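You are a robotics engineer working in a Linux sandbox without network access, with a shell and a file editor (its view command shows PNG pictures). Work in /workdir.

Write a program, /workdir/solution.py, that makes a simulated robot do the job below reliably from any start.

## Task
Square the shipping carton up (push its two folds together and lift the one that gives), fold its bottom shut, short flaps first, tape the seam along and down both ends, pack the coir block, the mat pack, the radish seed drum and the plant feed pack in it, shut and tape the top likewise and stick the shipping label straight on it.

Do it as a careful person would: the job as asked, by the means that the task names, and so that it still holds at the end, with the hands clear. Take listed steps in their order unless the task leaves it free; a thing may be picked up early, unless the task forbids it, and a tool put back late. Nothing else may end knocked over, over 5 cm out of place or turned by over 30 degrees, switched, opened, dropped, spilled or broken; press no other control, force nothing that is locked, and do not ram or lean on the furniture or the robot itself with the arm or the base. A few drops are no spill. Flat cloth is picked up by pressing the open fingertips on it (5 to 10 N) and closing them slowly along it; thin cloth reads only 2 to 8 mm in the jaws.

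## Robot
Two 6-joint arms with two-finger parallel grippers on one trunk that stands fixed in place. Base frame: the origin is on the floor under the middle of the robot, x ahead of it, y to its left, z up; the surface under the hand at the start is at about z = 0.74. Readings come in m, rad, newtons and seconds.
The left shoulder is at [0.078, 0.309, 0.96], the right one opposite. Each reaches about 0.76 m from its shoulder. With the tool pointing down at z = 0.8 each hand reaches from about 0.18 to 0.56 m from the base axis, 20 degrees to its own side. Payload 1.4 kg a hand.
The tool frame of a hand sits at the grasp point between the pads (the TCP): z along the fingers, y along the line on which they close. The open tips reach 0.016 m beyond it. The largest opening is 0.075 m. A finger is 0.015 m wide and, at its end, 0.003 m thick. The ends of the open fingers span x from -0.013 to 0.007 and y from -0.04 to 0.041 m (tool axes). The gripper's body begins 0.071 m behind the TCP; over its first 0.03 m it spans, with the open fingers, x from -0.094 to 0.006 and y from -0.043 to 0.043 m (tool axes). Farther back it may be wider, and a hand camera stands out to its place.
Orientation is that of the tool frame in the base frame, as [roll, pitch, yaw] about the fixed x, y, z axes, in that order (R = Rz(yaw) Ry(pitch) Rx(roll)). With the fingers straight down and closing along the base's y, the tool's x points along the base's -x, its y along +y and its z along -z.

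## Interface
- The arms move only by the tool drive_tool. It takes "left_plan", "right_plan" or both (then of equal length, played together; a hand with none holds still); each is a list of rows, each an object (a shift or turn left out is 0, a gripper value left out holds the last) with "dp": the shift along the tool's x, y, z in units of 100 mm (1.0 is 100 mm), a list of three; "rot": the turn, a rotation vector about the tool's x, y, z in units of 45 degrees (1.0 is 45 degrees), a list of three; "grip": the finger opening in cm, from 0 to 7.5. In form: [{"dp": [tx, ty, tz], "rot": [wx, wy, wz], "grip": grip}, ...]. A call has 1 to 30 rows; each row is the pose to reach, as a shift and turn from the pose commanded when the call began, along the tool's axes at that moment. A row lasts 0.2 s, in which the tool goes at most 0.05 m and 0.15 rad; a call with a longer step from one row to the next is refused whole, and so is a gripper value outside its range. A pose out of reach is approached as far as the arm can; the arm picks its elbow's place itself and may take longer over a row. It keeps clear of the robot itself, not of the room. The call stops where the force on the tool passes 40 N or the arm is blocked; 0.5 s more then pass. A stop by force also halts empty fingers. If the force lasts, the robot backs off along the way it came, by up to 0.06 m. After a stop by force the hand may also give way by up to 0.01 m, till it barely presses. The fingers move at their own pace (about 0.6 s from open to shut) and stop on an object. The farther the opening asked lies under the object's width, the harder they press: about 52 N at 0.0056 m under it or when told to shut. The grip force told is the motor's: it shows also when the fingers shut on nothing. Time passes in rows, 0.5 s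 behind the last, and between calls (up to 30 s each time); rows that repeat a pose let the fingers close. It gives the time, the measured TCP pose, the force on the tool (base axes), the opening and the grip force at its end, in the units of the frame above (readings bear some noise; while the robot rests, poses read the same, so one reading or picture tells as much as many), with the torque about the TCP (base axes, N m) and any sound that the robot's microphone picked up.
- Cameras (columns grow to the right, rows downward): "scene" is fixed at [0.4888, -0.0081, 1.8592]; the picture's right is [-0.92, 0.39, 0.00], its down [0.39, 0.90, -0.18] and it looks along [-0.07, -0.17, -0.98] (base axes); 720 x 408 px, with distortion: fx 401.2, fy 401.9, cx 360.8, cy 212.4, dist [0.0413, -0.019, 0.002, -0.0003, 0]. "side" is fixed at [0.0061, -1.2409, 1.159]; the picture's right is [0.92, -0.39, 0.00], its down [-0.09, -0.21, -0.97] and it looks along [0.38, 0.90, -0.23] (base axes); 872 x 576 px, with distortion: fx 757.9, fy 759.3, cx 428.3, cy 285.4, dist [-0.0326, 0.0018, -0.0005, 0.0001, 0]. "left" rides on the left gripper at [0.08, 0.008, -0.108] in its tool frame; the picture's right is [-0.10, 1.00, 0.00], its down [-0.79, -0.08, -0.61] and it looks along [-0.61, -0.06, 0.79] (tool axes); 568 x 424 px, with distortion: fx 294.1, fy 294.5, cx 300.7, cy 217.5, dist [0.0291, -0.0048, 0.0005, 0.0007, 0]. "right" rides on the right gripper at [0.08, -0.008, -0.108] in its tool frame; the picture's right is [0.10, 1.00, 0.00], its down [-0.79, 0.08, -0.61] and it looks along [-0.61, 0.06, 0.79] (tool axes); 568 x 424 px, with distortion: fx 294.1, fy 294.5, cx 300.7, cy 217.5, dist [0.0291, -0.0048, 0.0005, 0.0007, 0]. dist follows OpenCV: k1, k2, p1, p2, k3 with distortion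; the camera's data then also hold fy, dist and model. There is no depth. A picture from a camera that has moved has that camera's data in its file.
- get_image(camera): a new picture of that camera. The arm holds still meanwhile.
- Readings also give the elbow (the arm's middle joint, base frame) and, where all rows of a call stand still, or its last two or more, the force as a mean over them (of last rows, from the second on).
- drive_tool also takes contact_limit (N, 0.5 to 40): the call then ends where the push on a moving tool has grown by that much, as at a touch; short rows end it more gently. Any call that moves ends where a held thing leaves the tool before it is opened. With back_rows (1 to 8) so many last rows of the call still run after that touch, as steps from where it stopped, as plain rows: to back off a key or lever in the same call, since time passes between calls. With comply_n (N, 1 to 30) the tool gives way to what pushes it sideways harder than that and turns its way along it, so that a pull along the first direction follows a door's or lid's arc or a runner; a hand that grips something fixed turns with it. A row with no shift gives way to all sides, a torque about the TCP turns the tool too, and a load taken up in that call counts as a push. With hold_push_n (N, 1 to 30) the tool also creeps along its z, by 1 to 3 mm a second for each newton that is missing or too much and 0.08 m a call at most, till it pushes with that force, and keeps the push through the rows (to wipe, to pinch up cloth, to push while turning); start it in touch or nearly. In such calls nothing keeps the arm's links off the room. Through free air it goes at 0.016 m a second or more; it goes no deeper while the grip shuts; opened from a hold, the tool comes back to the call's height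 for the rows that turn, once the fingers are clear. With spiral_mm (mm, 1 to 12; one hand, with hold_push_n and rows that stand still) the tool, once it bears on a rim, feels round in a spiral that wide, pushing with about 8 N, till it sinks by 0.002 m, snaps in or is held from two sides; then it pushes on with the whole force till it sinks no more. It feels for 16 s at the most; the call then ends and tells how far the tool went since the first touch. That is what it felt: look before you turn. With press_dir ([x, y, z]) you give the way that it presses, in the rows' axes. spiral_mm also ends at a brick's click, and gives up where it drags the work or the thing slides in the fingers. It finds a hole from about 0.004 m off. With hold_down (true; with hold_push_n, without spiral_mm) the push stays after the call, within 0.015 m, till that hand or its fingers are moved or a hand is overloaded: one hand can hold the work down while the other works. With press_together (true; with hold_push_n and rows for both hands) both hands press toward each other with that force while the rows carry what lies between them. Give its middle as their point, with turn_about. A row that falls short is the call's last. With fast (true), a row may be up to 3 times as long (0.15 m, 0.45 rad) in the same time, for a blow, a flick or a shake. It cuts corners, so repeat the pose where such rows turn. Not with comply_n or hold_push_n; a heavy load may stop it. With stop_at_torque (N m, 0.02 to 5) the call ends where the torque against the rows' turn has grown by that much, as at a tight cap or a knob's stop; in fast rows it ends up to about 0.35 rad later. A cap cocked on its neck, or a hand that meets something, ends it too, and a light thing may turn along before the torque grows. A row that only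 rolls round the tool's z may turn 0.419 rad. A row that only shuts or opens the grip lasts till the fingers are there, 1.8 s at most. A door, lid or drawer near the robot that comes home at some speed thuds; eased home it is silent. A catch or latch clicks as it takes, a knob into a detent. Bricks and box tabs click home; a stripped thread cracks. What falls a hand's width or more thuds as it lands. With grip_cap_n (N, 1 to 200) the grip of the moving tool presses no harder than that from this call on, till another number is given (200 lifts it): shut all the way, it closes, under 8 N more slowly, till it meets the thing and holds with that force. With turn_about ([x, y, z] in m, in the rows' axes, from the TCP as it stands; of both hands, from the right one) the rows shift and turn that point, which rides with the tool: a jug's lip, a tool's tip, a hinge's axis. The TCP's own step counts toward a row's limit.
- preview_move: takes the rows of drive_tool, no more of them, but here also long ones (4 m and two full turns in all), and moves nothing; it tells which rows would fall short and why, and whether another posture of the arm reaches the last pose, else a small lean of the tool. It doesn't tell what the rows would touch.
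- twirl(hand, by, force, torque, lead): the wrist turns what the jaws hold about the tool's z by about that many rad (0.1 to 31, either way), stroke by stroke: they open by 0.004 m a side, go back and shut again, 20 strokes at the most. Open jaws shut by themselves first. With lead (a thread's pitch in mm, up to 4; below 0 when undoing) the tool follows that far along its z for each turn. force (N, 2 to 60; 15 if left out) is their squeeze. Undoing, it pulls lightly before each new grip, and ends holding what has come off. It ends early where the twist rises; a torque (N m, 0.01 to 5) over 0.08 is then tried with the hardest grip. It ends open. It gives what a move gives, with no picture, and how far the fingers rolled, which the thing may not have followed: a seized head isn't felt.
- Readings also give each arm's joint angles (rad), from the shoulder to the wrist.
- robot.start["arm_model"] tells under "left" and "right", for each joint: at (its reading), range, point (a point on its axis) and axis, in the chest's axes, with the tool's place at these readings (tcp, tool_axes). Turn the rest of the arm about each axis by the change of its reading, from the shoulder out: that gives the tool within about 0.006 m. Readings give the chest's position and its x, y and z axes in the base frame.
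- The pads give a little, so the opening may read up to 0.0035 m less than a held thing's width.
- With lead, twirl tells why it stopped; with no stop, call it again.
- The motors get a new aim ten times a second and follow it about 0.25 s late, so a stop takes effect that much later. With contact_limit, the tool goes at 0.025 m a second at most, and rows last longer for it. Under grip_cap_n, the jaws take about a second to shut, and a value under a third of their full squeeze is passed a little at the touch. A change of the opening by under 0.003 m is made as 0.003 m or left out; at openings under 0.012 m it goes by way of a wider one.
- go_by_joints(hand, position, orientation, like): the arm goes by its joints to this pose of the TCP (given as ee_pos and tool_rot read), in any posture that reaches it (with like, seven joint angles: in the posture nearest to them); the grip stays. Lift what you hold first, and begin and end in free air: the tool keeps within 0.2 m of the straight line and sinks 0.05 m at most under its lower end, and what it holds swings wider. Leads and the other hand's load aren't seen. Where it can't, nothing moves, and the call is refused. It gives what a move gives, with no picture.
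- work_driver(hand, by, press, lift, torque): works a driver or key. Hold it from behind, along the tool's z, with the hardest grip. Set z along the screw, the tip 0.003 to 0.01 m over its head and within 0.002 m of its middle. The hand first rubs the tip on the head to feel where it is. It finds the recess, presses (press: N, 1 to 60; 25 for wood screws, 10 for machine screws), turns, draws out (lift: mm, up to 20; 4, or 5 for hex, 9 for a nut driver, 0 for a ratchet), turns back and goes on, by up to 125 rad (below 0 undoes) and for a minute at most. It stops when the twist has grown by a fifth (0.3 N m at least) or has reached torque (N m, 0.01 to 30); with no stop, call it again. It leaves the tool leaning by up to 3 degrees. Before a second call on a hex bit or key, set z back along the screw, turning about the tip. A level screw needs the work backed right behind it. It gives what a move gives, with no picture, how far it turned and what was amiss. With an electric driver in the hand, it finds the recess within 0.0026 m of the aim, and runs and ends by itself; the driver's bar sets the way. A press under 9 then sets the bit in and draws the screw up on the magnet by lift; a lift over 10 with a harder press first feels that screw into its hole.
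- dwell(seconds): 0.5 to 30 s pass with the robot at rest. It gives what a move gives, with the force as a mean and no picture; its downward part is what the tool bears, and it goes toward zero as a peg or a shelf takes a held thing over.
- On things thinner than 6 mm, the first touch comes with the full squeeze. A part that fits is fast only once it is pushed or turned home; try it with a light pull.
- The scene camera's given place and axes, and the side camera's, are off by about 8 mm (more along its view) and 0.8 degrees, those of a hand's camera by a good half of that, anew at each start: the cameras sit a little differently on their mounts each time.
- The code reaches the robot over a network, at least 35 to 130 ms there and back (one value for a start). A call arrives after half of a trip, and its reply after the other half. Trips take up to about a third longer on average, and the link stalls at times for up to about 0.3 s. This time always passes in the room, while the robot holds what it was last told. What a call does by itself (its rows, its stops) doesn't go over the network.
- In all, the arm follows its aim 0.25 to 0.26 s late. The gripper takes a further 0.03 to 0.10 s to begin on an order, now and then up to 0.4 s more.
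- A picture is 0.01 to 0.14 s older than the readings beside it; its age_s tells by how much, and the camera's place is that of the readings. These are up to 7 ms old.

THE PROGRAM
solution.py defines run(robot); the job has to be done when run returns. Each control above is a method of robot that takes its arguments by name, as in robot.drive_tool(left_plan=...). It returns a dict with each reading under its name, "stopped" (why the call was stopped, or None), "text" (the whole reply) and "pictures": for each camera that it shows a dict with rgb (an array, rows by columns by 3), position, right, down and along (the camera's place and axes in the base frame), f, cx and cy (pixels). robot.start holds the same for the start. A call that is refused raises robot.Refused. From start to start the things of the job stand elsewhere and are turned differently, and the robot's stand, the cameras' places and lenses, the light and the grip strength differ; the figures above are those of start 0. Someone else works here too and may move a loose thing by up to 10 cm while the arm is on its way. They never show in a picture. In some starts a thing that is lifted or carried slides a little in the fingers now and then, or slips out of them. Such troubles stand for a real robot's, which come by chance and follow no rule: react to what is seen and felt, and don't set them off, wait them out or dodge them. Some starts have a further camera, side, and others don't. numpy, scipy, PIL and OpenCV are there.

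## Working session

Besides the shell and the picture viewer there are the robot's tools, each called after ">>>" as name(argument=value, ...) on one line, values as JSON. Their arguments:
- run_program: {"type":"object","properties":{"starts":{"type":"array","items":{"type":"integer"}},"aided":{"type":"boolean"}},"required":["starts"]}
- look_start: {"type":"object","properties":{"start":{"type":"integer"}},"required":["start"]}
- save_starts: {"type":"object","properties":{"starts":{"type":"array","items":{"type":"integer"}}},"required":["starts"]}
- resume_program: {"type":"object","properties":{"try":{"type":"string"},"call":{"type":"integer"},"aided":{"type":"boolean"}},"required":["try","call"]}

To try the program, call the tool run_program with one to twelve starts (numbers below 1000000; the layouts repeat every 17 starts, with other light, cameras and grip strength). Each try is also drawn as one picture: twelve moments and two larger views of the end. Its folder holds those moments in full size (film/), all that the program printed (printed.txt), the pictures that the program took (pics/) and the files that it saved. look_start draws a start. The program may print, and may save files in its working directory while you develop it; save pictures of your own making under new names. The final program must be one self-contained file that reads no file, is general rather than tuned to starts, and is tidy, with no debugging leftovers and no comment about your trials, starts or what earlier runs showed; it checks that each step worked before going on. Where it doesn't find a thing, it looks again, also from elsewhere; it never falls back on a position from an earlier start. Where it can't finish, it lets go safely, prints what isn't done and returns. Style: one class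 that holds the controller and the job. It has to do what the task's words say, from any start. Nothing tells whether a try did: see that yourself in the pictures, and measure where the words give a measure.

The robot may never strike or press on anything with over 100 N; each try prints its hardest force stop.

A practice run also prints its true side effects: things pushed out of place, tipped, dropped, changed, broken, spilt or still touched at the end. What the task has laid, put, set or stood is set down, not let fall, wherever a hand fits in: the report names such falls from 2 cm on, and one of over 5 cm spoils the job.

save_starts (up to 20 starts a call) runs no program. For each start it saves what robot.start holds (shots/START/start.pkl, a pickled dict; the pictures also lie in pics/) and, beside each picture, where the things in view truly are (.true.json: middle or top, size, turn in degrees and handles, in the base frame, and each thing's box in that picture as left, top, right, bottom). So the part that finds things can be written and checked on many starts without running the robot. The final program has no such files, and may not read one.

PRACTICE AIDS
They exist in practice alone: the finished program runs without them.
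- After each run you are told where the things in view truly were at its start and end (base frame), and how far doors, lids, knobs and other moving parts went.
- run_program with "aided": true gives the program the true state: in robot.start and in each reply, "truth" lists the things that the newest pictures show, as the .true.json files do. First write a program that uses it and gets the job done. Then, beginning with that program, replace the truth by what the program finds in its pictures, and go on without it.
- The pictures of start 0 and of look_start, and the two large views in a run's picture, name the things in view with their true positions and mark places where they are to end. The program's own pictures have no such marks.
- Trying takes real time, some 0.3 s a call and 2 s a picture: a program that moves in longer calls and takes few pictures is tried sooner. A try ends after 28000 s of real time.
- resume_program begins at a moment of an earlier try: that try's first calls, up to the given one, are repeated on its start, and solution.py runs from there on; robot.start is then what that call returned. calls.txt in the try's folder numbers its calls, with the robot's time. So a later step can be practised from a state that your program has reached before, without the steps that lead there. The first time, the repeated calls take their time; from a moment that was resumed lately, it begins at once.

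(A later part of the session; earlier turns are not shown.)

View /workdir/v/a.png

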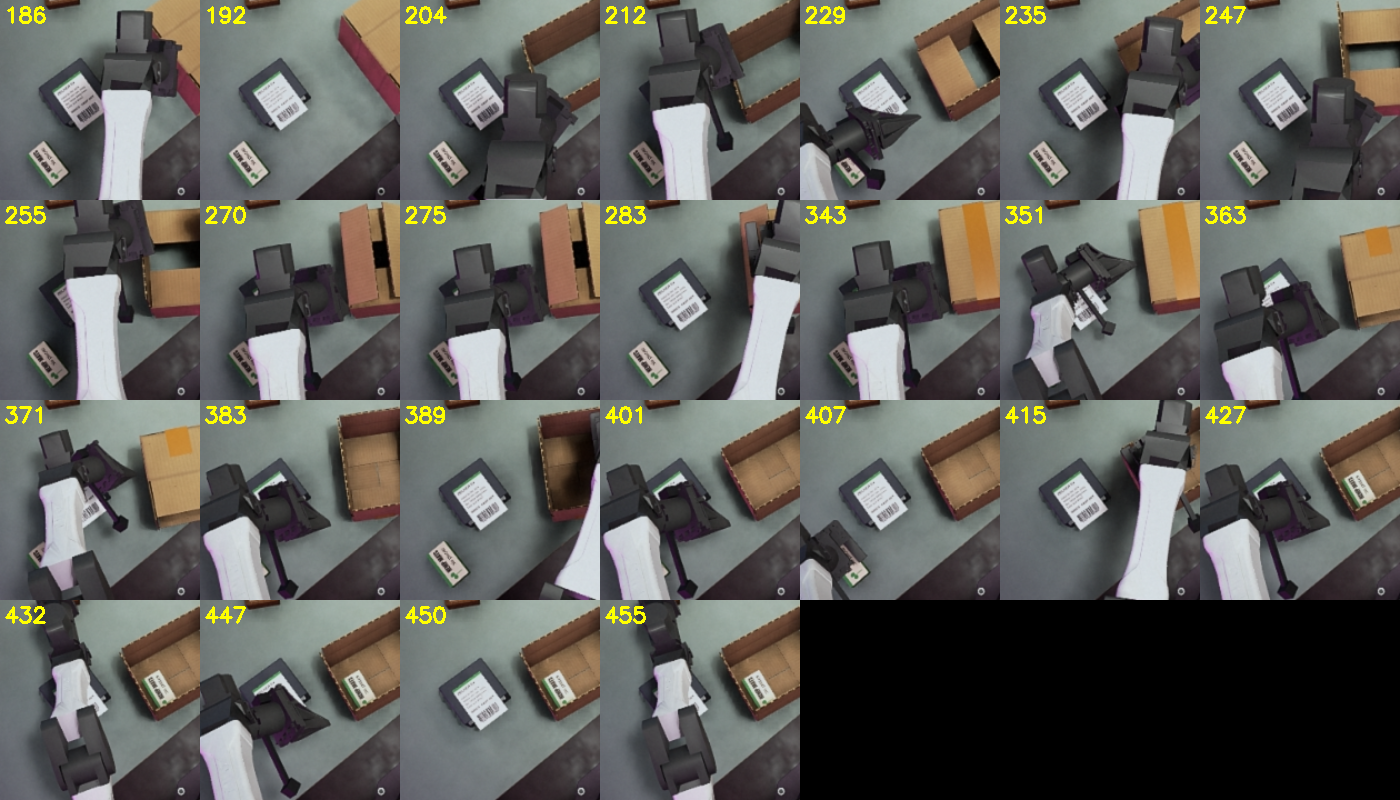

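```bash
cd /workdir && awk '/^== 451/{p=1} /^== 466/{p=0} p' runs/071_start6/log.txt | head -16 | cut -c1-130; python3 - <<'E'
from off import *
ims=[]
for f in ['runs/071_start6/view0454_left.pk','runs/071_start6/view0455_scene.pk','runs/071_start6/view0450_scene.pk']:
    s,v=load(f); ims.append(masked(v))
print(s.pose('left'))
mont(ims,3,560)
E
```

```text
== 451 packing the coir block
   park False [0.517, -0.541, 0.775] 51.48 0.044 0.375 0.052
>> packing the coir block
   slot [90.0, 0.0, 10.0, 12.0, 0.015, 0.006]
   slot [90.0, 0.0, 10.0, 12.0, 0.015, 0.006]
   pack left 21.676 None
 452 805s L 750,168,817 e-2,-2,-1 r1 F-12,3,5 g0
   confirm coir 0.50/1.0 NO err -3,-31,-1 3
   spot coir 0.55/0.8 NO err 50,33,-1 -82
 456 810s L 758,167,815 e7,-4,32 r1 F-9,3,23 g0
 457 812s L 695,179,833 e22,-6,50 r9 F18,-4,6 g0
 458 815s L 681,182,854 e7,-3,6 r4 F15,-3,-10 g0
 459 819s L 360,167,964 e-2,0,-6 r1 F5,0,-2 g0
 460 823s R 360,-158,975 e0,1,-2 r1 F-8,0,-2 g0
   carton 0.84/535 at 440,0,798 y91 w90 90,90,90,90 0,-2,-2,0 err -2,2,-1 max 3
   spot gun 0.43/0.0 NO err -8,26,-1 31
Way(p=array([0.123, 0.575, 1.033]), R=array([[-0.187, -0.967,  0.173],
       [-0.773,  0.254,  0.582],
       [-0.607, -0.025, -0.795]]), grip=None, push=array([0., 0., 0.]))
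```

View /workdir/v/a.png

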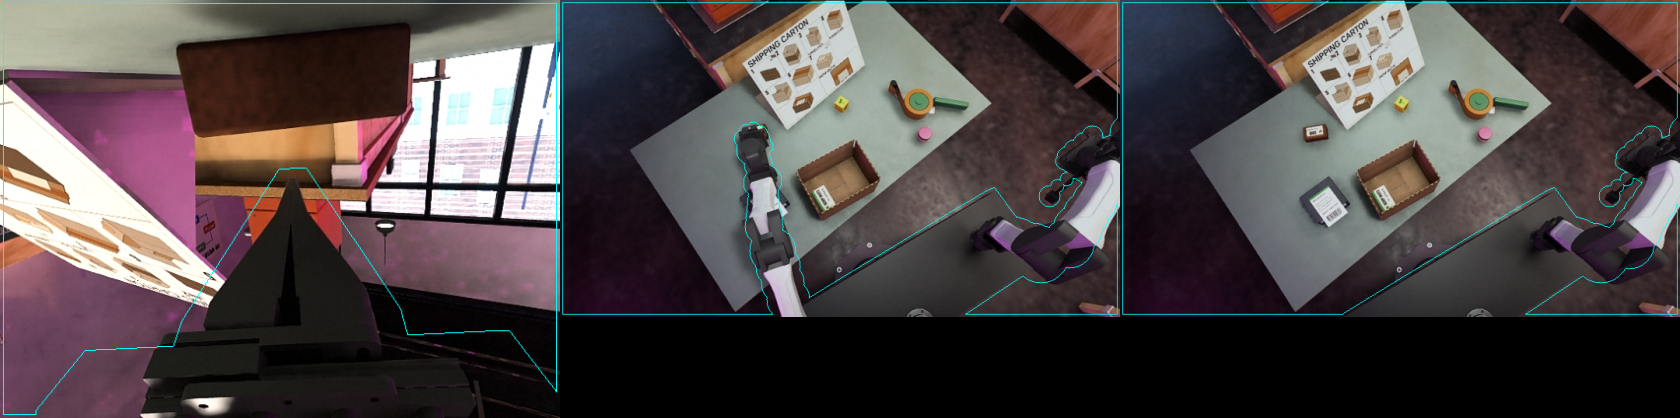

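```bash
cd /workdir && cat dry.py | cut -c1-220; cat drycls.py | cut -c1-200; cat all21
```

```text
#!/usr/bin/env python3
"""dry.py [start] : runs solution.py on a purely kinematic stand-in"""
import sys,os,runpy,pickle,json,glob
exec(open('/workdir/src/00_geometry.py').read())
class Fake:
    class Refused(Exception): pass
    def __init__(s,n):
        s.start=pickle.load(open(f'/workdir/shots/{n}/start.pkl','rb'))
        s.start['truth']=sum([json.load(open(f))['things'] for f in glob.glob(f'/workdir/shots/{n}/pics/*.true.json')],[])
        s.n=n; s.st=dict(s.start); s.calls=0
    def setp(s,h,p,R):
        s.st[h+'_ee_pos']=list(p); s.st[h+'_tool_rot']=list(Rotation.from_matrix(R).as_euler('xyz'))
    def drive_tool(s,left_plan=None,right_plan=None,**kw):
        s.calls+=1
        for h,pl in (('left',left_plan),('right',right_plan)):
            if not pl: continue
            p=np.array(s.st[h+'_ee_pos']); R=Rotation.from_euler('xyz',s.st[h+'_tool_rot']).as_matrix(); a=np.zeros(3); B=np.eye(3)
            for r in pl:
                a1=np.array(r.get('dp',[0,0,0]))/10; B1=spin(np.array(r.get('rot',[0,0,0]))*np.pi/4)
                if np.linalg.norm(a1-a)>0.05 or np.linalg.norm(unspin(B.T@B1))>0.15: raise s.Refused('step')
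                a,B=a1,B1
                if 'grip' in r: s.st[h+'_finger_gap']=r['grip']/100
            s.setp(h,p+R@a,R@B)
        s.st['clock']=round(s.st['clock']+0.5+0.2*len(left_plan or right_plan),1)
        return dict(s.st)
    def go_by_joints(s,hand,position,orientation,like=None):
        s.setp(hand,np.array(position),Rotation.from_euler('xyz',orientation).as_matrix()); return dict(s.st)
    def dwell(s,seconds): return dict(s.st)
    def get_image(s,camera): return {'pictures':s.start['pictures'],'stopped':None,'truth':s.start['truth']}
for n in sys.argv[1].split(','):
    os.makedirs(f'/tmp/dry/{n}',exist_ok=True); os.chdir(f'/tmp/dry/{n}'); os.system('rm -f *; cat '+os.environ.get('SOL','/workdir/solution.py')+' /workdir/drycls.py > sol.py')
    import importlib.util as U; sp=U.spec_from_file_location('sol','sol.py'); m=sys.modules['sol']=U.module_from_spec(sp); sp.loader.exec_module(m)
    f=Fake(int(n)); m.run(f); L=open('log.txt').read().split('\n'); print(n,f.calls,sum(l.startswith('>>') for l in L),'steps',*L[-3:-1],*[l[:150] for l in L if l.startswith('TROUBLE')][:2])
class Dry(Dev):
    """no vision: everything is where it is believed to be"""
    def survey(s):
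        s.table_z,th=pickle.load(open('/workdir/scenes.pk','rb'))[s.robot.r.n]; s.things=dict(th); s.table=s.things.pop('table'); s.stow(*SIDE)
        for h in SIDE: s.survey_poses(h,12)
    def observe(s,before):
        for hand in sorted(SIDE, key=lambda hand: s.aim(hand).p[2]): s.watch(hand)
        s.label=s.tries["sticking the label on"]
    def confirm(s,name,*h): return s.things[name]
    def grasp(s,hand,name,hold,width,force=200): s._w=width; super().grasp(hand,name,hold,width,force); s._w=0
    def set_grip(s,hand,opening,force=200):
        super().set_grip(hand,opening,force)
        if opening==0 and not s.rehearsal: s.reading[hand+'_finger_gap']=s.robot.r.st[hand+'_finger_gap']=getattr(s,'_w',0)
    def joints(s,hand): return s.arms[hand].q if len(s.arms)==2 else super().joints(hand)
    def box(s): pass
    def sight_roller(s): s.rehearsal or s.travel(right=s.gun_at((0.145, 0, 0.06), 12))
    def send(s,*a): super().send(*a); s.heard='rip'
#!/bin/bash
# dry-runs all arrangements
export OMP_NUM_THREADS=1 OPENBLAS_NUM_THREADS=1
export SOL=/tmp/drysol.py; cat src/[0-8]*.py dev.py $@ > $SOL; (./dry.py 0,2,4,6,8,10,12,14,16,28,35 > /tmp/o1 2>&1 & ./dry.py 1,3,5,7,9,11,13,15,23,32 > /tmp/o2 2>&1; wait); sort -n /tmp/o1 /tmp/o2 | grep -v ^While | sed 's/real [0-9]* //; s/work_on:[0-9]* //g; s/do_job:[0-9]* //' | cut -c1-${CUT:-230}
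```

```bash
cd /workdir && ./S 071_start8 | grep -E "^>>|TROUBLE|EXC|=" | cut -c1-130 | paste -sd' ' | sed 's/>>/\n/g' | tr -s ' '; awk '/^>> packing the coir/{p=1} p' runs/071_start8/log.txt | grep -vE "spot (gun|mat|plan)|park|slot|box|carton" | cut -c1-110 | grep -E "\[|!|TROUB|>>|spot|confirm" | head -70
```

```text
 =78 
 moving the radish seed drum aside =100 
 moving the plant feed pack aside =122 
 laying the tape gun ready =143 
 sliding the flat carton =161 
 squaring the carton =189 
 standing the carton bottom up at -90 degrees =206 
 folding the bottom's short flaps =236 
 standing the carton bottom up at -17 degrees =254 
 folding the bottom's long flaps =277 
 taping the bottom =354 
 turning the carton over =374 
 turning the carton over =394 
 standing the carton top up at -90 degrees =412 
 packing the mat pack =438 
 packing the coir block TROUBLE stopped in row 6 (left hand): the held thing left the tool; the commanded pose is now the measured one pack:1756 pick:1665 =468 
 packing the coir block =494 
 packing the radish seed drum TROUBLE stopped in row 9 (left hand): the held thing left the tool; the commanded pose is now the measured one pack:1757 travel:89 =551 
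 packing the radish seed drum TROUBLE the radish seed drum is not where it was pack:1752 relocate:1720 pick:1660 confirm:1209 =583 
 packing the radish seed drum TROUBLE the radish seed drum is not in the fingers pack:1752 relocate:1720 pick:1662 grasp:1653 =606 
 packing the radish seed drum TROUBLE the radish seed drum has moved pack:1752 relocate:1720 pick:1660 confirm:1211 =626 
 packing the radish seed drum TROUBLE the left hand cannot reach that far pack:1756 pick:1661 move:637 <genexpr>:637 state:630 =647 EXC packing the radish seed drum does not work work_on:2007
>> packing the coir block
   pack left 3.629 [3.6, 0.003, 0.74, 0.024]
   confirm coir 1.00/1.0 err -5,-2,3 1
 447 896s L 418,524,844 e0,0,0 r0 F1,0,-1 g31 [-9,0,-61 t0]
    ! stopped : stopped in row 6 (left hand): the held thing left the tool; the commanded pose is now the meas
TROUBLE a move was cut short: stopped in row 6 (left hand): the held thing left the tool; the commanded pose i
 448 897s L 418,524,844 e0,0,0 r0 F-2,-1,-1 g75 [-9,0,-61 t0]
   spot coir 0.60/0.4 NO err -3,1,3 -11
   spot coir 0.64/0.5 NO err -1,-4,3 6
   spot radi 0.92/0.9 err -5,-2,3 -0
   spot coir 0.81/1.0 err -1,-3,3 2
>> packing the coir block
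   pack left 4.311 [4.3, 0.002, 0.74, 0.027]
   confirm coir 1.00/1.0 err -5,0,3 1
 477 941s L 411,517,839 e-2,-3,-7 r1 F-1,0,-5 g52 [-7,1,-3 t2]
 478 946s L 385,-29,969 e-4,0,-4 r1 F-7,7,-5 g52 [-8,3,-1 t11]
   confirm 0.69/177 at 424,33,806 y90 w88 90,90,90,90 0,1,0,3 err 1,1,5 max 5
 482 950s L 386,-30,856 e-4,0,-5 r1 F0,-1,2 g52 [-7,2,-1 t12]
 483 951s L 390,-28,857 e1,1,-3 r0 F-1,0,-3 g52 [-10,0,-2 t12]
 484 954s L 385,-34,815 e-4,-4,19 r2 F2,0,14 g52 [-7,1,0 t14]
 485 955s L 385,-34,815 e-4,-5,19 r2 F1,1,13 g62 [-8,4,-24 t2]
   spot radi 0.93/0.9 err -5,-2,3 0
>> packing the radish seed drum
   pack left 1.167 [1.2, 0.008, 0.48, 0.06]
   confirm radi 1.00/1.0 err 2,1,3 -0
 503 982s L 295,548,857 e-2,-1,-2 r1 F0,0,-5 g49 [0,1,-5 t0]
 504 986s L 478,308,975 e0,0,0 r0 F1,1,0 g29 [110,-58,-168 t0]
    ! stopped : stopped in row 9 (left hand): the held thing left the tool; the commanded pose is now the meas
    ! heard : thud
TROUBLE a move was cut short: stopped in row 9 (left hand): the held thing left the tool; the commanded pose i
 505 987s L 478,307,975 e0,0,0 r0 F0,0,0 g75 [110,-58,-168 t0]
   spot radi 0.00/0.0 NO
   spot radi 0.49/0.2 NO err 4,-240,3 0
   spot radi 0.68/1.0 NO err -38,460,3 0
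   spot radi 0.55/0.2 NO err -237,-176,3 0
   spot radi 0.68/1.0 NO err -38,460,3 -0
   spot radi 0.59/0.5 NO err -12,3,3 -0
   spot radi 0.68/1.0 NO err -38,460,3 -0
   spot radi 0.57/1.0 NO err -36,-732,3 0
   spot radi 0.68/1.0 NO err -38,460,3 0
   spot radi 0.68/0.8 NO err -5,456,3 -0
   spot radi 0.68/1.0 NO err -38,460,3 -0
   spot radi 0.59/1.0 NO err 339,-575,3 -0
   spot radi 0.68/1.0 NO err -38,460,3 0
   spot radi 0.65/1.0 NO err -42,-699,3 -0
   spot radi 0.68/1.0 NO err -38,460,3 0
   spot radi 0.64/1.0 NO err 15,-715,3 0
   spot radi 0.68/1.0 NO err -38,461,3 0
   spot radi 0.73/1.0 err 241,177,3 0
>> packing the radish seed drum
   relocate left [0.375, 0.5, 0.752] 1.839 1.266 0.054
   confirm radi 0.27/1.0 NO err 264,178,3 0
   spot radi 0.71/1.0 NO err 244,118,3 -0
TROUBLE the radish seed drum is not where it was pack:1752 relocate:1720 pick:1660 confirm:1209
   spot radi 0.00/0.0 NO
   spot radi 0.54/0.2 NO err 243,174,3 0
   spot radi 0.67/0.9 NO err -68,461,3 0
   spot radi 0.68/0.8 NO err -10,453,3 -0
   spot radi 0.67/0.9 NO err -68,461,3 0
   spot radi 0.59/0.5 NO err -12,3,3 0
   spot radi 0.67/0.9 NO err -68,461,3 0
   spot radi 0.73/1.0 err 244,172,3 0
>> packing the radish seed drum
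   relocate left [0.375, 0.5, 0.752] 1.843 1.266 0.054
   confirm radi 0.26/1.0 NO err 268,170,3 0
   spot radi 0.71/1.0 NO err 240,135,3 -0
TROUBLE the radish seed drum is not in the fingers pack:1752 relocate:1720 pick:1662 grasp:1653
   spot radi 0.00/0.0 NO
   spot radi 0.53/0.5 NO err 236,196,3 -0
>> packing the radish seed drum
```

```bash
cd /workdir
cat src/25_looks.py; ls runs/071_start8 | grep -v "view\|mark"; cat runs/071_start8/printed.txt | tail -5 | cut -c1-200
```

```text
# A pixel has a colour if all its terms are positive; light, red and blue are its tints relative to the table's.
COLOURS = {"table": lambda light, red, blue: (light + 0.7, 0.22 - light, 0.14 - abs(red), 0.16 - abs(blue - 0.03)),
           "white": lambda light, red, blue: (light - 0.15, 0.22 - abs(red - 0.1), 0.25 - abs(blue - 0.05)),
           "dark": lambda light, red, blue: (-0.3 - light, 0.35 - abs(red - 0.15), blue + 0.1),
           "card": lambda light, red, blue: (red - blue - 0.28, red - 0.1, light + 1.6),
           "brown": lambda light, red, blue: (-0.05 - light, red - blue - 0.25, red - 0.1),
           "red": lambda light, red, blue: (red - 0.4, blue - 0.05, red - blue - 0.15),
           "yellow": lambda light, red, blue: (light + 0.6, red - blue - 0.35, -0.15 - blue - 1.3 * red, red + 0.1),
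           "green": lambda light, red, blue: (-light, -0.09 - red, 0.1 - blue),
           "orange": lambda light, red, blue: (light + 0.8, red - 0.2, red - blue - 0.5)}


def rim(length, width, *heights, at=0.0):
    steps = np.linspace(-0.5, 0.5, 7)
    return vec(*[(at + a * length, b * width, z) for a, b, z in product(steps, steps, heights) if max(abs(a), abs(b)) == 0.5])


def circle(radius, z, middle=ZERO):
    return middle + radius * rot(Z, np.arange(0, 360, 15))[..., 0] + z * Z


def on_easel(length, width):
    return rim(length, width, 0.004) @ rot(Y, -55).T + vec(0.095, 0, 0.132)


# For each kind of thing, the colours that points on it show; a minus means any other colour.
LOOKS = {
    "leaflet": [("white", np.vstack([on_easel(0.28, 0.38), on_easel(0.318, 0.412)])), ("-white", on_easel(0.345, 0.44))],
    "carton": [("card", np.vstack([rim(0.2, 0.14, 0), rim(0.33, 0.23, 0), rim(0.357, 0.25, 0)])),
               ("-card", np.vstack([rim(0.372, 0.264, 0), rim(0.39, 0.28, 0)]))],
    "table": [("table", np.vstack([rim(*TABLE * part - 0.01, 0) for part in (0.6, 0.9, 1)])),
              ("-table", np.vstack([rim(*TABLE + more, 0) for more in (0.01, 0.06)]))],
    "feeder": [("white", rim(0.102, 0.071, 0.075, at=-0.03)), ("-white", rim(0.114, 0.083, 0.075, at=-0.03)),
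               ("dark", rim(0.112, 0.114, 0.075)[7:]), ("white", rim(0.03, 0.04, 0.075, at=-0.015))],
    "gun": [("green", rim(0.112, 0.016, 0.012, -0.012)), ("green", circle(0.028, 0.029, ROLL)), ("orange", circle(0.042, 0.025, ROLL))],
    "coir block": [("brown", rim(0.081, 0.048, 0.004, 0.031)), ("white", rim(0.054, 0.033, 0.032))],
    "mat pack": [("white", rim(0.09, 0.038, 0.028)), ("white green", rim(0.091, 0.046, 0.003, 0.028)),
                 ("-white dark", rim(0.108, 0.064, 0.028))],
    "radish seed drum": [("red", np.vstack([circle(0.012, 0.044), circle(0.023, 0.044)])), ("-red", circle(0.03, 0.04))],
    "plant feed pack": [("yellow", rim(0.033, 0.033, 0.042)), ("yellow orange", rim(0.037, 0.037, 0.003, 0.041)),
                        ("-yellow", rim(0.048, 0.048, 0.042))]}


SURE = {"leaflet": 0.5, "carton": 0.72, "table": 0.45, "feeder": 0.72, "gun": 0.72,
        "coir block": 0.66, "mat pack": 0.66, "radish seed drum": 0.72, "plant feed pack": 0.66}


def relative_tints(view, z):
    """A picture's tints less those of the table nearby, which cancels the light and the camera's cast."""
    image = tints(cv2.GaussianBlur(view.rgb, (3, 3), 0.6))
    small = image[4::8, 4::8]
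    row, column = np.indices(small.shape[:2]) * 8 + 4
    ground = on_level(view, np.c_[column.ravel(), row.ravel()], z).reshape(small.shape)
    likely = view.open[4::8, 4::8] * np.exp(-norm((ground[..., :2] - (0.55, 0)) / (0.35, 0.6)) ** 4) * (small[..., 0] > 4)
    weight = likely * np.exp(-norm((small - (4.95, -0.09, -0.09)) / (0.5, 0.13, 0.13)) ** 2) + 1e-12
    for blur in (200, 200, 8, 5):
        level = np.average(small, (0, 1), weight[..., None] + 0 * small)
        local = cv2.GaussianBlur(weight[..., None] * (small - level), (0, 0), blur)
        level = level + local / (cv2.GaussianBlur(weight, (0, 0), blur)[..., None] + 0.003)
        weight = likely ** 0.3 * np.exp(-norm((small - level) / (0.25, 0.06, 0.06)) ** 2) + 1e-12
    return image - cv2.resize(level.astype(np.float32), image.shape[1::-1])


def without(view, boxes):
    """The view with the pixels of boxes left out."""
    mask = view.open.copy()
    for box in boxes:
        points = lattice(box._replace(half=box.half + 0.004), 7)
        points = points[unit(points - view.p) @ view.R[:, 2] > 0.4]
        if len(points):
            cv2.fillConvexPoly(mask, cv2.convexHull(project(view, points).astype(np.int32)), 0)
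    return changed(view, open=mask)


def colour_map(view, colour):
    """For each pixel, how surely it has one of the named colours."""
    if colour not in view.maps:
        inside = np.max([np.min(COLOURS[name](*cv2.split(view.tints)), 0) for name in colour.strip("-").split()], 0)
        view.maps[colour] = np.clip(0.5 + (-5 if "-" in colour else 5) * inside, 0, 1)
    return view.maps[colour]


def likeness(views, looks, poses):
    """How well the pictures show a thing at each pose (x, y, z, yaw), and which share of it they show at all."""
    R, scores, shares = np.swapaxes(rot(Z, poses[:, 3]), 1, 2), [], []
    for colour, points in looks:
        seen = hits = 0
        for view in views:
            pixels, mask = project(view, poses[:, None, :3] + points @ R), getattr(view, "bare", view.open) if "-" in colour else view.open
            seen, hits = seen + sample(mask, pixels), hits + sample(colour_map(view, colour) * mask, pixels)
        scores.append(((hits + 0.4 * np.maximum(1 - seen, 0)) / np.maximum(seen, 1)).mean(1))
        shares.append(np.minimum(seen, 1).mean(1))
    return np.exp(np.log(np.array(scores) + 0.02).mean(0)), np.mean(shares, 0)


def search(views, looks, z, allowed, yaws=range(0, 360, 15)):
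    """The pose at which the pictures look most like a thing, among the places that are allowed."""
    random, (colour, points) = np.random.default_rng(3), looks[0]
    size = max(norm(part[:, :2]).max() for _, part in looks)
    x, y = grid(np.arange(0, 1.2, 0.005), np.arange(-0.9, 0.9, 0.005))
    seeds = np.c_[x, y, 0 * x + z + points[0, 2]]
    seeds = seeds[sum(sample(colour_map(view, colour), project(view, seeds)) for view in views) > 0.5]
    if not len(seeds):
        return Record(score=0, seen=0)
    yaw = random.choice(yaws, 40000)
    poses = np.c_[random.choice(seeds, 40000) - apply(rot(Z, yaw), random.choice(points, 40000)), yaw]
    poses[:, 2] = z
    poses = poses[allowed(poses[:, :3])][:5000]
    if len(poses) < 8:
        return Record(score=0, seen=0)
    for step, kept in zip(np.geomspace(0.004 + size / 15, 0.0004, 9), (24, 12, 8, 4, 4, 4, 4, 4, 1)):
        score, seen = likeness(views, looks, poses)
        order = np.argsort(-score * allowed(poses[:, :3]))
        best = poses[order[:kept]]
        poses = np.vstack([best, random.choice(best, 60 * kept) + random.normal(0, step, (60 * kept, 4)) * (1, 1, 0, 1 / size / DEG)])
    return Record(p=best[0, :3], R=rot(Z, best[0, 3]), score=score[order[0]], seen=seen[order[0]])


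def trace(view, good):
    """The pose near a known one at which the silhouette of one of the goods is sharpest; shadows are soft and do not mislead it."""
    boxes = solid(good)
    if "drum" in good.kind:
        boxes = [Box(boxes[0].centre, boxes[0].half * (0.98, 0.26, 1), rot(Z, angle)) for angle in range(0, 180, 30)]
    which, local, normal = outline(view, boxes, 0.004)
    points, best = spots(boxes, which, local) - good.p, ZERO
    for step, count in ((vec(0.0015, 0.0015, 3), (14, 14, 4)), (vec(0.0004, 0.0004, 0.6), (4, 4, 4))):
        moves = best + step * np.column_stack(grid(*[range(-n, n + 1) for n in count]))
        pixels = project(view, (good.p + moves * (1, 1, 0))[:, None] + points @ rot(Z, -moves[:, 2]))
        outer, inner = (sample(view.tints, pixels + side * normal) for side in (1.5, -1.5))
        shown = sample(view.open, pixels + 3 * normal)
        score = (np.tanh(norm(outer - inner) ** 2 / 0.025) * shown).sum(1) / np.maximum(shown.sum(1), 0.6 * len(points))
        best = moves[score.argmax()]
    return changed(good, p=good.p + best * (1, 1, 0), R=rot(Z, best[2]) @ good.R, score=score.max())
calls.txt
film
film.png
log.txt
pics
printed.txt
solution.py
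While packing the radish seed drum: the radish seed drum is not where it was.
While packing the radish seed drum: the radish seed drum is not in the fingers.
While packing the radish seed drum: the radish seed drum has moved.
While packing the radish seed drum: the left hand cannot reach that far.
Stopped, because packing the radish seed drum does not work. Not done: packing the radish seed drum, packing the plant feed pack, the top, the label.
```

```bash
cd /workdir && cat src/20_vision.py; sed -n 1,48p src/40_look.py
```

```text
# ---------------------------------------------------------------- pictures

def project(view, points):
    """Pixels of points; those behind the camera or far outside its field land outside the picture."""
    local = (points - view.p) @ view.R
    x, y = np.moveaxis(np.clip(local[..., :2] / np.maximum(local[..., 2:], 1e-3), -1.6, 1.6), -1, 0)
    (k1, k2, p1, p2, k3), r2 = view.dist, x * x + y * y
    near = np.minimum(r2, 2.0)
    gain = 1 + near * (k1 + near * (k2 + near * k3))
    bent = np.stack([x * gain + 2 * p1 * x * y + p2 * (r2 + 2 * x * x),
                     y * gain + 2 * p2 * x * y + p1 * (r2 + 2 * y * y)], -1)
    return bent * np.diag(view.K)[:2] + view.K[:2, 2]


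def rays(view, pixels):
    flat = cv2.undistortPoints(np.asarray(pixels, float).reshape(-1, 1, 2), view.K, view.dist).reshape(-1, 2)
    return np.c_[flat, np.ones(len(flat))] @ view.R.T


def on_level(view, pixels, z):
    along = rays(view, pixels)
    return view.p + along * ((z - view.p[2]) / np.minimum(along[:, 2:], -0.02))


def sample(image, pixels):
    """Values of an image at any array of pixels; zero outside it."""
    flat = np.asarray(pixels, np.float32).reshape(-1, 2)
    rows = np.pad(flat, ((0, 256 - len(flat) % 256), (0, 0))).reshape(-1, 256, 2)
    values = cv2.remap(image, rows, None, cv2.INTER_LINEAR).reshape((-1,) + image.shape[2:])
    return values[:len(flat)].reshape(np.shape(pixels)[:-1] + image.shape[2:])


def gripper_outline(grip):
    """Corners of the convex parts of a gripper that its own camera sees, in the tool's axes."""
    parts = [vec(*product((0.008, -0.06), (-0.05, 0.05), (-0.069, -0.125)))]
    for s in (-1, 1):
        a, b, c = s * grip / 2, s * (grip / 2 + 0.003), s * (grip / 2 + 0.027)
        parts.append(vec((0.006, a, 0.017), (0.006, b, 0.017), (-0.012, a, 0.017),
                         *product((0.008, -0.094), (a, c), (-0.062, -0.072))))
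    return parts


def tints(rgb):
    """Log brightness, redness and blueness."""
    red, green, blue = np.moveaxis(np.log(rgb.astype(np.float32) + 8), -1, 0)
    return np.stack([red, red - green, blue - green], -1)


def warmth(rgb):
    return np.clip(tints(rgb) @ np.float32((0, 1, -1)), -0.05, 0.65)


def lattice(box, count=2):
    return box.centre + (np.column_stack(grid(*[np.linspace(-1, 1, count)] * 3)) * box.half) @ box.axes.T


def behind(eye, points, boxes, shrink=0.0004):
    """Which points the boxes hide from an eye."""
    hidden = np.zeros(points.shape[:-1], bool)
    for box in boxes:
        start, along = (eye - box.centre) @ box.axes, (points - eye) @ box.axes + 1e-9
        a, b = (shrink - box.half - start) / along, (box.half - shrink - start) / along
        hidden |= np.minimum(a, b).max(-1) < np.minimum(np.maximum(a, b).min(-1), 1)
    return hidden


def outline(view, boxes, spacing=0.008):
    """Points on the silhouette of boxes: the box, the place in it (from -1 to 1) and the outward way in the picture."""
    which, local, along, outward = [], [], [], []
    for k, box in enumerate(boxes):
        eye = (view.p - box.centre) @ box.axes / box.half
        for axis, s, t in product(range(3), (-1, 1), (-1, 1)):
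            a, b, count = s * EYE[axis - 1], t * EYE[axis - 2], int(2 * box.half[axis] / spacing)
            if (eye @ a > 1) != (eye @ b > 1):
                local += [a + b + EYE[axis] * ((2 * n + 1) / count - 1) for n in range(count)]
                which, along = which + [k] * count, along + [box.axes[:, axis]] * count
                outward += [box.axes @ (a + b)] * count
    which, local = np.array(which), np.array(local)
    points = spots(boxes, which, local)
    away = unit(np.cross(points - view.p, along))
    away *= np.sign((away * outward).sum(1))[:, None]
    pixels = project(view, points)
    normal = unit(project(view, points + 1e-4 * np.array(along)) - pixels)[:, ::-1] * (1, -1)
    normal *= np.sign((normal * (project(view, points + 1e-4 * away) - pixels)).sum(1))[:, None]
    free = ~behind(view.p, 2 * (points + 0.0008 * away) - view.p, boxes)
    return which[free], local[free], normal[free]


def spots(boxes, which, local):
    centre, half, axes = (np.array(part)[which] for part in zip(*boxes))
    return centre + apply(axes, local * half)


def find_steps(view, pixels, normal, reach):
    """How far along each normal the warmth of the card falls off most steeply, and by how much."""
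    width = 1 + reach / 12
    offsets = np.arange(-int(reach + 3 * width), int(reach + 3 * width) + 0.1, 0.5)
    line = pixels[:, None] + offsets[:, None] * normal[:, None]
    fall = -gaussian_filter1d(sample(view.warmth, line), 2 * width, order=1) * 5 * width
    valid = minimum_filter1d(sample(view.open, line), int(8 * width))
    best = np.clip((fall * valid * np.exp(-0.5 * (offsets / reach) ** 2)).argmax(1), 1, len(offsets) - 2)
    a, b, c = (fall[np.arange(len(best)), best + k] for k in (-1, 0, 1))
    peak = valid[np.arange(len(best)), best] * (np.abs(offsets[best]) <= reach)
    return offsets[best] + np.clip((a - c) / np.minimum(a - 2 * b + c, -1e-6) / 4, -1, 1), b * peak


def improve(misses, x, spread, scale, trust=1.0):
    """One robust least-squares step on x, whose parts are known to lie within about spread of zero."""
    miss = misses(x)
    slope = np.column_stack([(misses(x + 1e-3 * step) - miss) / 1e-3 for step in np.diag(spread)])
    step = np.zeros(len(x))
    for _ in range(4):
        weighted = slope.T * trust / (scale ** 2 + (miss + slope @ step) ** 2)
        step = -np.linalg.solve(weighted @ slope + np.eye(len(x)), weighted @ miss + x / spread)
    return x + step * spread

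    # ------------------------------------------------------------ looking

    def look(self, camera):
        if camera in SIDE:
            self.wait(0.5)
        return self.view(camera, self.robot.get_image(camera=camera)["pictures"][camera])

    def view(self, camera, picture):
        """A picture with its camera's data and a mask of the pixels that the robot does not hide."""
        view = Record(camera=camera, maps={}, rgb=np.ascontiguousarray(picture["rgb"], np.uint8),
                      K=vec((picture["f"], 0, picture["cx"]), (0, picture.get("fy", picture["f"]), picture["cy"]), Z),
                      dist=np.array(picture.get("dist", np.zeros(5)), float), p=np.array(picture["position"], float),
                      R=spin(unspin(np.column_stack([picture["right"], picture["down"], picture["along"]]))))
        view.given = view.p, view.R
        if camera in SIDE:
            if camera not in self.lenses:
                p, R = self.read_pose(camera)
                self.lenses[camera] = changed(view, rgb=view.rgb[..., 0] * 0, p=R.T @ (view.p - p), R=R.T @ view.R)
            R = view.R @ self.lenses[camera].R.T
            view.q = inverse(view.p - R @ self.lenses[camera].p, R, camera)[0]
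        self.locate(view)
        hidden = np.zeros(view.rgb.shape[:2], np.uint8)
        if camera in SIDE:
            p, R = true_forward(view.q, camera, self.arms[camera].error)
            for part in gripper_outline(self.gap(camera)):
                cv2.fillConvexPoly(hidden, cv2.convexHull(project(view, p + part @ R.T).astype(np.int32)), 1)
            hidden = cv2.dilate(hidden, np.ones((15, 15) if self.mounts[camera].any() else (35, 35), np.uint8))
        for hand in set(SIDE) - {camera}:
            balls = self.balls(hand, self.joints(hand), self.gap(hand))
            for pixel, depth, radius in zip(project(view, balls[:, :3]), (balls[:, :3] - view.p) @ view.R[:, 2], balls[:, 3]):
                if depth > 0.06:
                    cv2.circle(hidden, pixel.astype(int).tolist(), int(view.K[0, 0] * (radius + 0.01) / depth), 1, -1)
        view.open = np.pad(1 - hidden[3:-3, 3:-3], 3).astype(np.float32)
        view = without(view, ROBOT_BODY[:1])
        return changed(view, tints=relative_tints(view, self.table_z), warmth=warmth(view.rgb))

    def locate(self, view, error=None, mount=None):
        """Sets a view's camera where the calibration says that it is."""
        mount = self.mounts[view.camera] if mount is None else mount
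        p, R = view.given
        if view.camera in SIDE:
            lens = self.lenses[view.camera]
            p, R = true_forward(view.q, view.camera, self.arms[view.camera].error if error is None else error)
            p, R = p + R @ lens.p, R @ lens.R
        view.p, view.R = p + R @ mount[:3], R @ spin(mount[3:])
        return view
```

```bash
cd /workdir && python3 - <<'E'
from off import *
import re
ims=[]
def crop(v,p,r,n):
    d=(p-v.p)@v.R[:,2]; w=int(v.K[0,0]*r/d); c=project(v,p).astype(int)
    if d<0.05 or not(w/2<c[0]<v.rgb.shape[1]-w/2 and w/2<c[1]<v.rgb.shape[0]-w/2) or not v.open[c[1],c[0]]: return None
    return text(cv2.resize(np.pad(v.rgb,((w,w),(w,w),(0,0)))[c[1]:c[1]+2*w,c[0]:c[0]+2*w],(160,160),interpolation=cv2.INTER_CUBIC),n)
for name in GOODS:
    L=[]
    for run in ('071_start8','071_start7'):
      for f in views(run)[::2]:
        n=int(re.findall(r'view(\d+)',f)[0])
        if n>440 or 'scene' in f: continue
        v,st=pickle.loads(zlib.decompress(open(f,'rb').read())); t=st['T'].get(name)
        if t and abs(t['n']-n)<2:
            p=vec(*t['centre']); im=crop(v,p,0.06,n)
            if im is not None: L.append((norm(p-v.p),im))
    L.sort(key=lambda x:x[0]); ims+=[x[1] for x in L[:12:3]]
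L=[]
for f in views('071_start8'):
    n=int(re.findall(r'view(\d+)',f)[0])
    if n>504:
        v,st=pickle.loads(zlib.decompress(open(f,'rb').read())); t=st['T']['radish seed drum']; p=vec(*t['centre']); im=crop(v,p,0.06,n)
        if im is not None and t['n']==n: L.append(im)
print(t); ims+=L[:16:2]
mont(ims,8,160)
E
```

```text
{'name': 'radish seed drum', 'centre': [0.466, 0.408, 0.771], 'size': [0.05, 0.05, 0.044], 'yaw': 29.0, 'tilt': 0, 'foot_top_z': [0.749, 0.793], 'n': 645}
```

View /workdir/v/a.png

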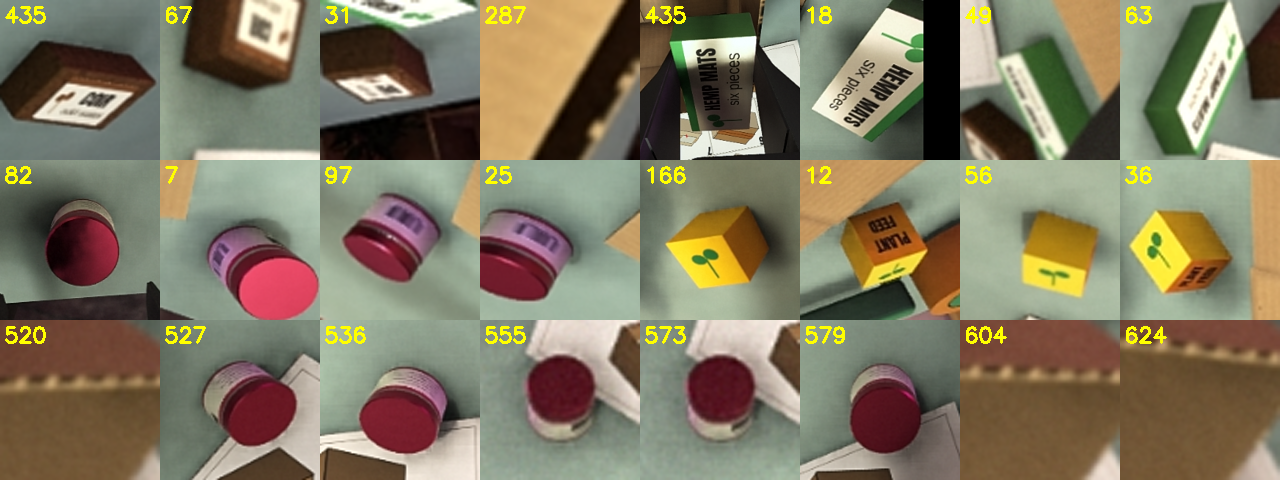

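```bash
cd /workdir && python3 - <<'E'
from off import *
import re
for st in (2,3,4,6,7,8,9,10):
    run=f'071_start{st}'; L=open(f'runs/{run}/log.txt').read().split('\n== ')
    for blk in L[1:]:
        if '>> standing the carton bottom up at -90' not in blk: continue
        n=int(blk.split()[0]); s=mark(run,n); c=s.things['carton']
        if abs(c.R[2,2])<.5: continue
        f=[f for f in views(run) if int(re.findall(r'view(\d+)',f)[0])>n][0]; s2,v=load(f); h=v.camera; a=s2.aim(h)
        x=a.R[:,0]@(-c.R[:,1]); 
        lines=[l for l in blk.split('\n') if re.match(r' \d+ \d+s '+h[0].upper(),l)]
        k=[i for i,l in enumerate(lines) if int(l.split()[0])>int(re.findall(r'view(\d+)',f)[0])][0]
        print(st,n,h[0],'pitch %.0f'%(np.arcsin(x)/DEG),'|'.join(' '.join(l.split()[4:]) for l in lines[k:k+4]),[l for l in blk.split('\n') if ' box ' in l][-1].split('box')[1].split('[')[0])
E
```

```text
2 276 r pitch -29 e0,-2,-3 r1 F-3,-3,5 g41|e1,-1,0 r1 F-2,-3,3 g2|e2,1,16 r2 F-10,-1,2 g2|e3,1,7 r1 F-5,0,0 g40  b:0,0,0,1 t:0,0,0,0 w67 
3 169 l pitch -58 e1,1,-5 r1 F-2,4,5 g41|e2,-1,-2 r1 F-1,3,3 g3|e21,-8,54 r13 F-8,3,4 g3|e14,-4,24 r6 F-1,0,4 g40  b:0,0,0,-4 t:0,0,0,0 w76 
3 186 l pitch -56 e0,1,-4 r1 F0,0,3 g40 R 318,-388,1019 e-2,1,1 r0 F4,-1,4 g0|e0,1,-4 r1 F2,-1,3 g40|e1,0,1 r0 F-1,0,-7 g40|e0,1,-1 r0 F-2,-2,-4 g40 R 316,-387,1020 e-2,1,1 r0 F4,-1,3 g0  b:0,0,1,-3 t:0,0,0,0 w70 
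3 207 l pitch -56 e1,1,-4 r1 F-3,3,5 g39|e1,-1,-4 r0 F-1,4,3 g3|e0,0,0 r0 F-1,0,0 g0|e0,0,0 r0 F0,-1,-1 g0 R 275,-214,976 e1,0,1 r1 F1,0,1 g0  b:0,0,1,-6 t:0,0,0,0 w58 
3 275 l pitch -38 e0,1,-4 r1 F-5,4,2 g41|e1,-3,2 r1 F-3,4,3 g3|e-3,2,4 r1 F5,-3,4 g3|e0,0,2 r1 F6,-3,3 g39  b:0,0,0,-4 t:0,0,0,0 w84 
4 217 l pitch -58 e0,1,-2 r1 F-4,4,3 g40|e2,0,-1 r1 F-3,2,2 g3|e20,-7,62 r14 F-9,3,6 g3|e14,-5,33 r7 F0,-1,6 g40  b:0,0,1,-17 t:1,0,0,0 w79 
4 234 l pitch -49 e1,0,5 r1 F2,-3,-3 g40 R 318,-397,1034 e-2,-1,3 r1 F3,0,0 g0|e1,0,5 r1 F2,-4,-3 g40|e0,0,1 r0 F0,1,-6 g40|e1,0,-2 r1 F0,0,-5 g40 R 316,-399,1037 e-2,-2,2 r1 F5,-1,4 g0  b:0,0,1,-15 t:1,0,0,0 w77 Traceback (most recent call last):
  File "<stdin>", line 12, in <module>
IndexError: list index out of range
```

```bash
cd /workdir && awk '/^== 217/{p=1} /^== 234/{p=0} p' runs/071_start4/log.txt | grep -v "spot\|park" | head -14 | cut -c1-120;  awk '/^== 276/{p=1} /^== 29/{p=0} p' runs/071_start2/log.txt | grep -v "spot\|park" | head -12 | cut -c1-120; python3 - <<'E'
from off import *
import re
for st,n in ((4,217),(3,169),(2,276),(6,187),(7,0),(8,189),(9,0),(10,0)):
    run=f'071_start{st}'
    if not n: n=[int(b.split()[0]) for b in open(f'runs/{run}/log.txt').read().split('\n== ')[1:] if '>> standing the carton bottom up at -90' in b][0]
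    s=mark(run,n); c=s.things['carton']; W=[]
    s.rehearsal=Record(room=1,gap=1,apart=1,balls=[],boxes=[],carton=None)
    mv=s.move
    def move(*a,**k): W.append(k); mv(*a,**k)
    s.move=move; s.carry_carton(-1,s.work.spot,-90)
    k=[k for k in W if any(isinstance(v,list) and len(v)>3 for v in k.values())][0]; h=list(k)[0]; w=k[h]
    print(st,h,'pitch %.0f'%(np.arcsin(w[-1].R[2,0])/DEG),'yaw %.0f -> %.0f'%(heading(c.R[:,0]),heading(s.things['carton'].R[:,0])),c.p,'w',round(c.angle),np.round([true_inverse(x.p,x.R,h,s.arms[h].error)[1] for x in w],2))
E
```

```text
== 217 squaring the carton
>> standing the carton bottom up at -90 degrees
 218 401s L 282,-119,911 e-3,0,-9 r2 F2,0,4 g40
   confirm 0.80/214 at 442,-142,817 y-103 w81 0,0,0,3 0,0,-4,0 err 0,-1,2 max 2
 222 404s L 333,-129,908 e0,1,-2 r1 F-4,4,3 g40
      box b:0,0,0,0 t:0,0,0,0 w79 [0.455, -0.134, 0.739] y-99 t0
 223 405s L 335,-130,909 e2,0,-1 r1 F-3,2,2 g3
      box b:0,0,0,-7 t:0,0,0,0 w77 [0.455, -0.132, 0.743] y-100 t2
 224 410s L 534,-50,1037 e20,-7,62 r14 F-9,3,6 g3
      box b:0,0,0,-20 t:1,0,0,0 w98 [0.458, -0.086, 0.835] y-91 t55
 225 411s L 528,-47,1008 e14,-5,33 r7 F0,-1,6 g40
      box b:0,0,0,-4 t:1,0,0,0 w94 [0.461, -0.086, 0.839] y-91 t58
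 226 413s L 513,-41,1020 e0,2,0 r1 F-13,4,-4 g39
      box b:0,0,0,-16 t:1,0,0,0 w87 [0.447, -0.084, 0.829] y-92 t47
== 276 squaring the carton
>> standing the carton bottom up at -90 degrees
 277 638s R 246,-14,909 e-1,-5,-8 r2 F2,1,3 g41
   confirm 0.74/304 at 404,27,811 y-81 w80 0,0,-2,2 0,0,-1,0 err 2,0,-2 max 3
 281 641s R 295,-4,903 e0,-2,-3 r1 F-3,-3,5 g41
      box b:0,0,0,0 t:0,0,0,0 w78 [0.413, 0.04, 0.737] y-80 t0
 282 642s R 296,-3,906 e1,-1,0 r1 F-2,-3,3 g2
      box b:0,0,0,-7 t:0,0,0,0 w78 [0.408, 0.039, 0.74] y-80 t4
 283 647s R 454,-78,989 e2,1,16 r2 F-10,-1,2 g2
      box b:0,0,0,3 t:0,0,0,0 w67 [0.314, -0.027, 0.862] y-91 t90
 284 649s R 454,-78,980 e3,1,7 r1 F-5,0,0 g40
      box b:0,0,0,1 t:0,0,0,0 w67 [0.314, -0.027, 0.862] y-91 t90
4 left pitch -60 yaw -102 -> -90 [ 0.444 -0.141  0.818] w 80 [0.94 0.72 0.53 0.55 0.48]
3 left pitch -60 yaw -104 -> -90 [ 0.361 -0.139  0.826] w 78 [0.88 0.84 0.68 0.51 0.45]
2 right pitch -30 yaw -82 -> -90 [0.403 0.028 0.815] w 79 [0.79 0.7  0.49 0.37 0.37]
6 left pitch -60 yaw -82 -> -90 [ 0.463 -0.088  0.826] w 81 [1.04 0.85 0.58 0.39 0.31]
7 left pitch -40 yaw -83 -> -90 [0.422 0.018 0.817] w 80 [0.79 0.9  0.69 0.54 0.5 ]
8 right pitch -50 yaw -81 -> -90 [0.394 0.067 0.83 ] w 80 [0.77 0.94 0.56 0.3  0.23]
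9 right pitch 50 yaw -70 -> -90 [0.445 0.06  0.825] w 81 [0.36 0.29 0.23 0.15 0.15]
10 right pitch 40 yaw -66 -> -90 [0.463 0.061 0.828] w 80 [0.42 0.35 0.26 0.15 0.16]
```

```bash
cd /workdir; for s in 2 9; do awk '/^>> turning/{n++; k=0} /^>>/{p=/turning/} p&&n>=2&&n<=3{k++; if(k>1&&k<14&&k!=3&&k!=4)print}' runs/071_start$s/log.txt | grep -v "spot\|park" | sed 's/b:90,90,90,90//; s/90,90,90,90//' | cut -c1-120; done
```

```text
turn [60] [20] [30] 3.448 1.227
   confirm 0.75/268 at 421,-26,842 y154 w89  3,-2,-3,7 err 2,2,-2 max 5
 483 999s L 464,84,851 e0,1,0 r0 F-7,0,4 g0 R 370,-134,853 e1,1,2 r0 F-1,0,-7 g61
 484 1001s L 451,60,850 e-1,0,-1 r0 F11,11,-4 g0 R 380,-112,856 e1,-1,5 r1 F-10,-15,7 g61
      box  t:1,0,0,4 w88 [0.392, -0.1, 0.844] y65 t88
 485 1006s L 465,56,819 e9,-1,31 r5 F0,12,12 g0 R 400,-119,811 e10,-2,23 r5 F-9,-6,9 g60
      box  t:1,0,0,4 w88 [0.403, -0.104, 0.843] y66 t88
 486 1008s L 470,57,802 e14,0,14 r3 F1,1,4 g0 R 395,-118,793 e5,-1,5 r1 F-2,-1,4 g61
      box  t:1,0,0,4 w88 [0.4, -0.103, 0.844] y64 t88
 487 1009s L 467,79,789 e1,0,1 r0 F-5,0,3 g0 R 380,-140,789 e0,0,1 r0 F-5,5,4 g61
turn [55] [20] [30] 3.37 1.262
   confirm 0.59/266 at 436,-31,844 y153 w89  3,-3,-4,7 err 3,3,0 max 6
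 503 1033s L 482,76,849 e1,-1,1 r0 F0,1,4 g0 R 381,-139,850 e-1,0,1 r0 F3,-1,-6 g60
 504 1035s L 472,53,848 e2,0,-1 r1 F11,10,-3 g0 R 395,-116,855 e2,0,7 r2 F-10,-16,10 g60
      box  t:1,0,0,4 w88 [0.406, -0.104, 0.844] y63 t88
 505 1040s L 466,57,817 e10,0,29 r4 F2,11,10 g0 R 402,-118,807 e12,-1,18 r4 F-10,-6,8 g60
      box  t:1,0,0,4 w88 [0.403, -0.103, 0.844] y66 t88
 506 1042s L 469,58,801 e13,2,13 r3 F-1,3,4 g0 R 397,-118,795 e8,-1,6 r1 F-1,-2,4 g60
      box  t:1,0,0,4 w88 [0.4, -0.102, 0.844] y65 t88
 507 1044s L 468,79,790 e2,-1,2 r1 F-6,-1,2 g0 R 380,-140,788 e0,0,0 r0 F-4,4,4 g60
turn [60] [15] [30] 2.861 1.19
   confirm 0.82/278 at 436,-23,855 y-98 w89  1,9,-3,11 err -2,4,0 max 4
 583 1142s L 476,85,858 e1,0,1 r0 F-7,1,5 g0 R 386,-134,856 e-1,1,-1 r0 F-3,-4,5 g60
 584 1144s L 466,63,856 e1,0,-2 r0 F11,10,-4 g0 R 396,-113,862 e-1,-1,6 r2 F-12,-16,6 g60
      box  t:1,0,-2,7 w89 [0.414, -0.099, 0.855] y66 t90
 585 1150s L 477,58,814 e6,1,16 r2 F-1,13,9 g0 R 413,-120,810 e9,-3,12 r2 F-11,-5,7 g59
      box  t:1,0,-2,7 w89 [0.418, -0.099, 0.799] y156 t90
 586 1151s L 479,60,809 e9,3,11 r2 F-3,4,6 g0 R 411,-121,804 e6,-3,6 r1 F-4,0,5 g60
      box  t:1,0,-2,7 w89 [0.417, -0.1, 0.799] y156 t90
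 587 1152s L 482,80,799 e1,1,0 r1 F-7,0,4 g0 R 398,-140,798 e3,0,-1 r0 F-4,5,4 g60
```

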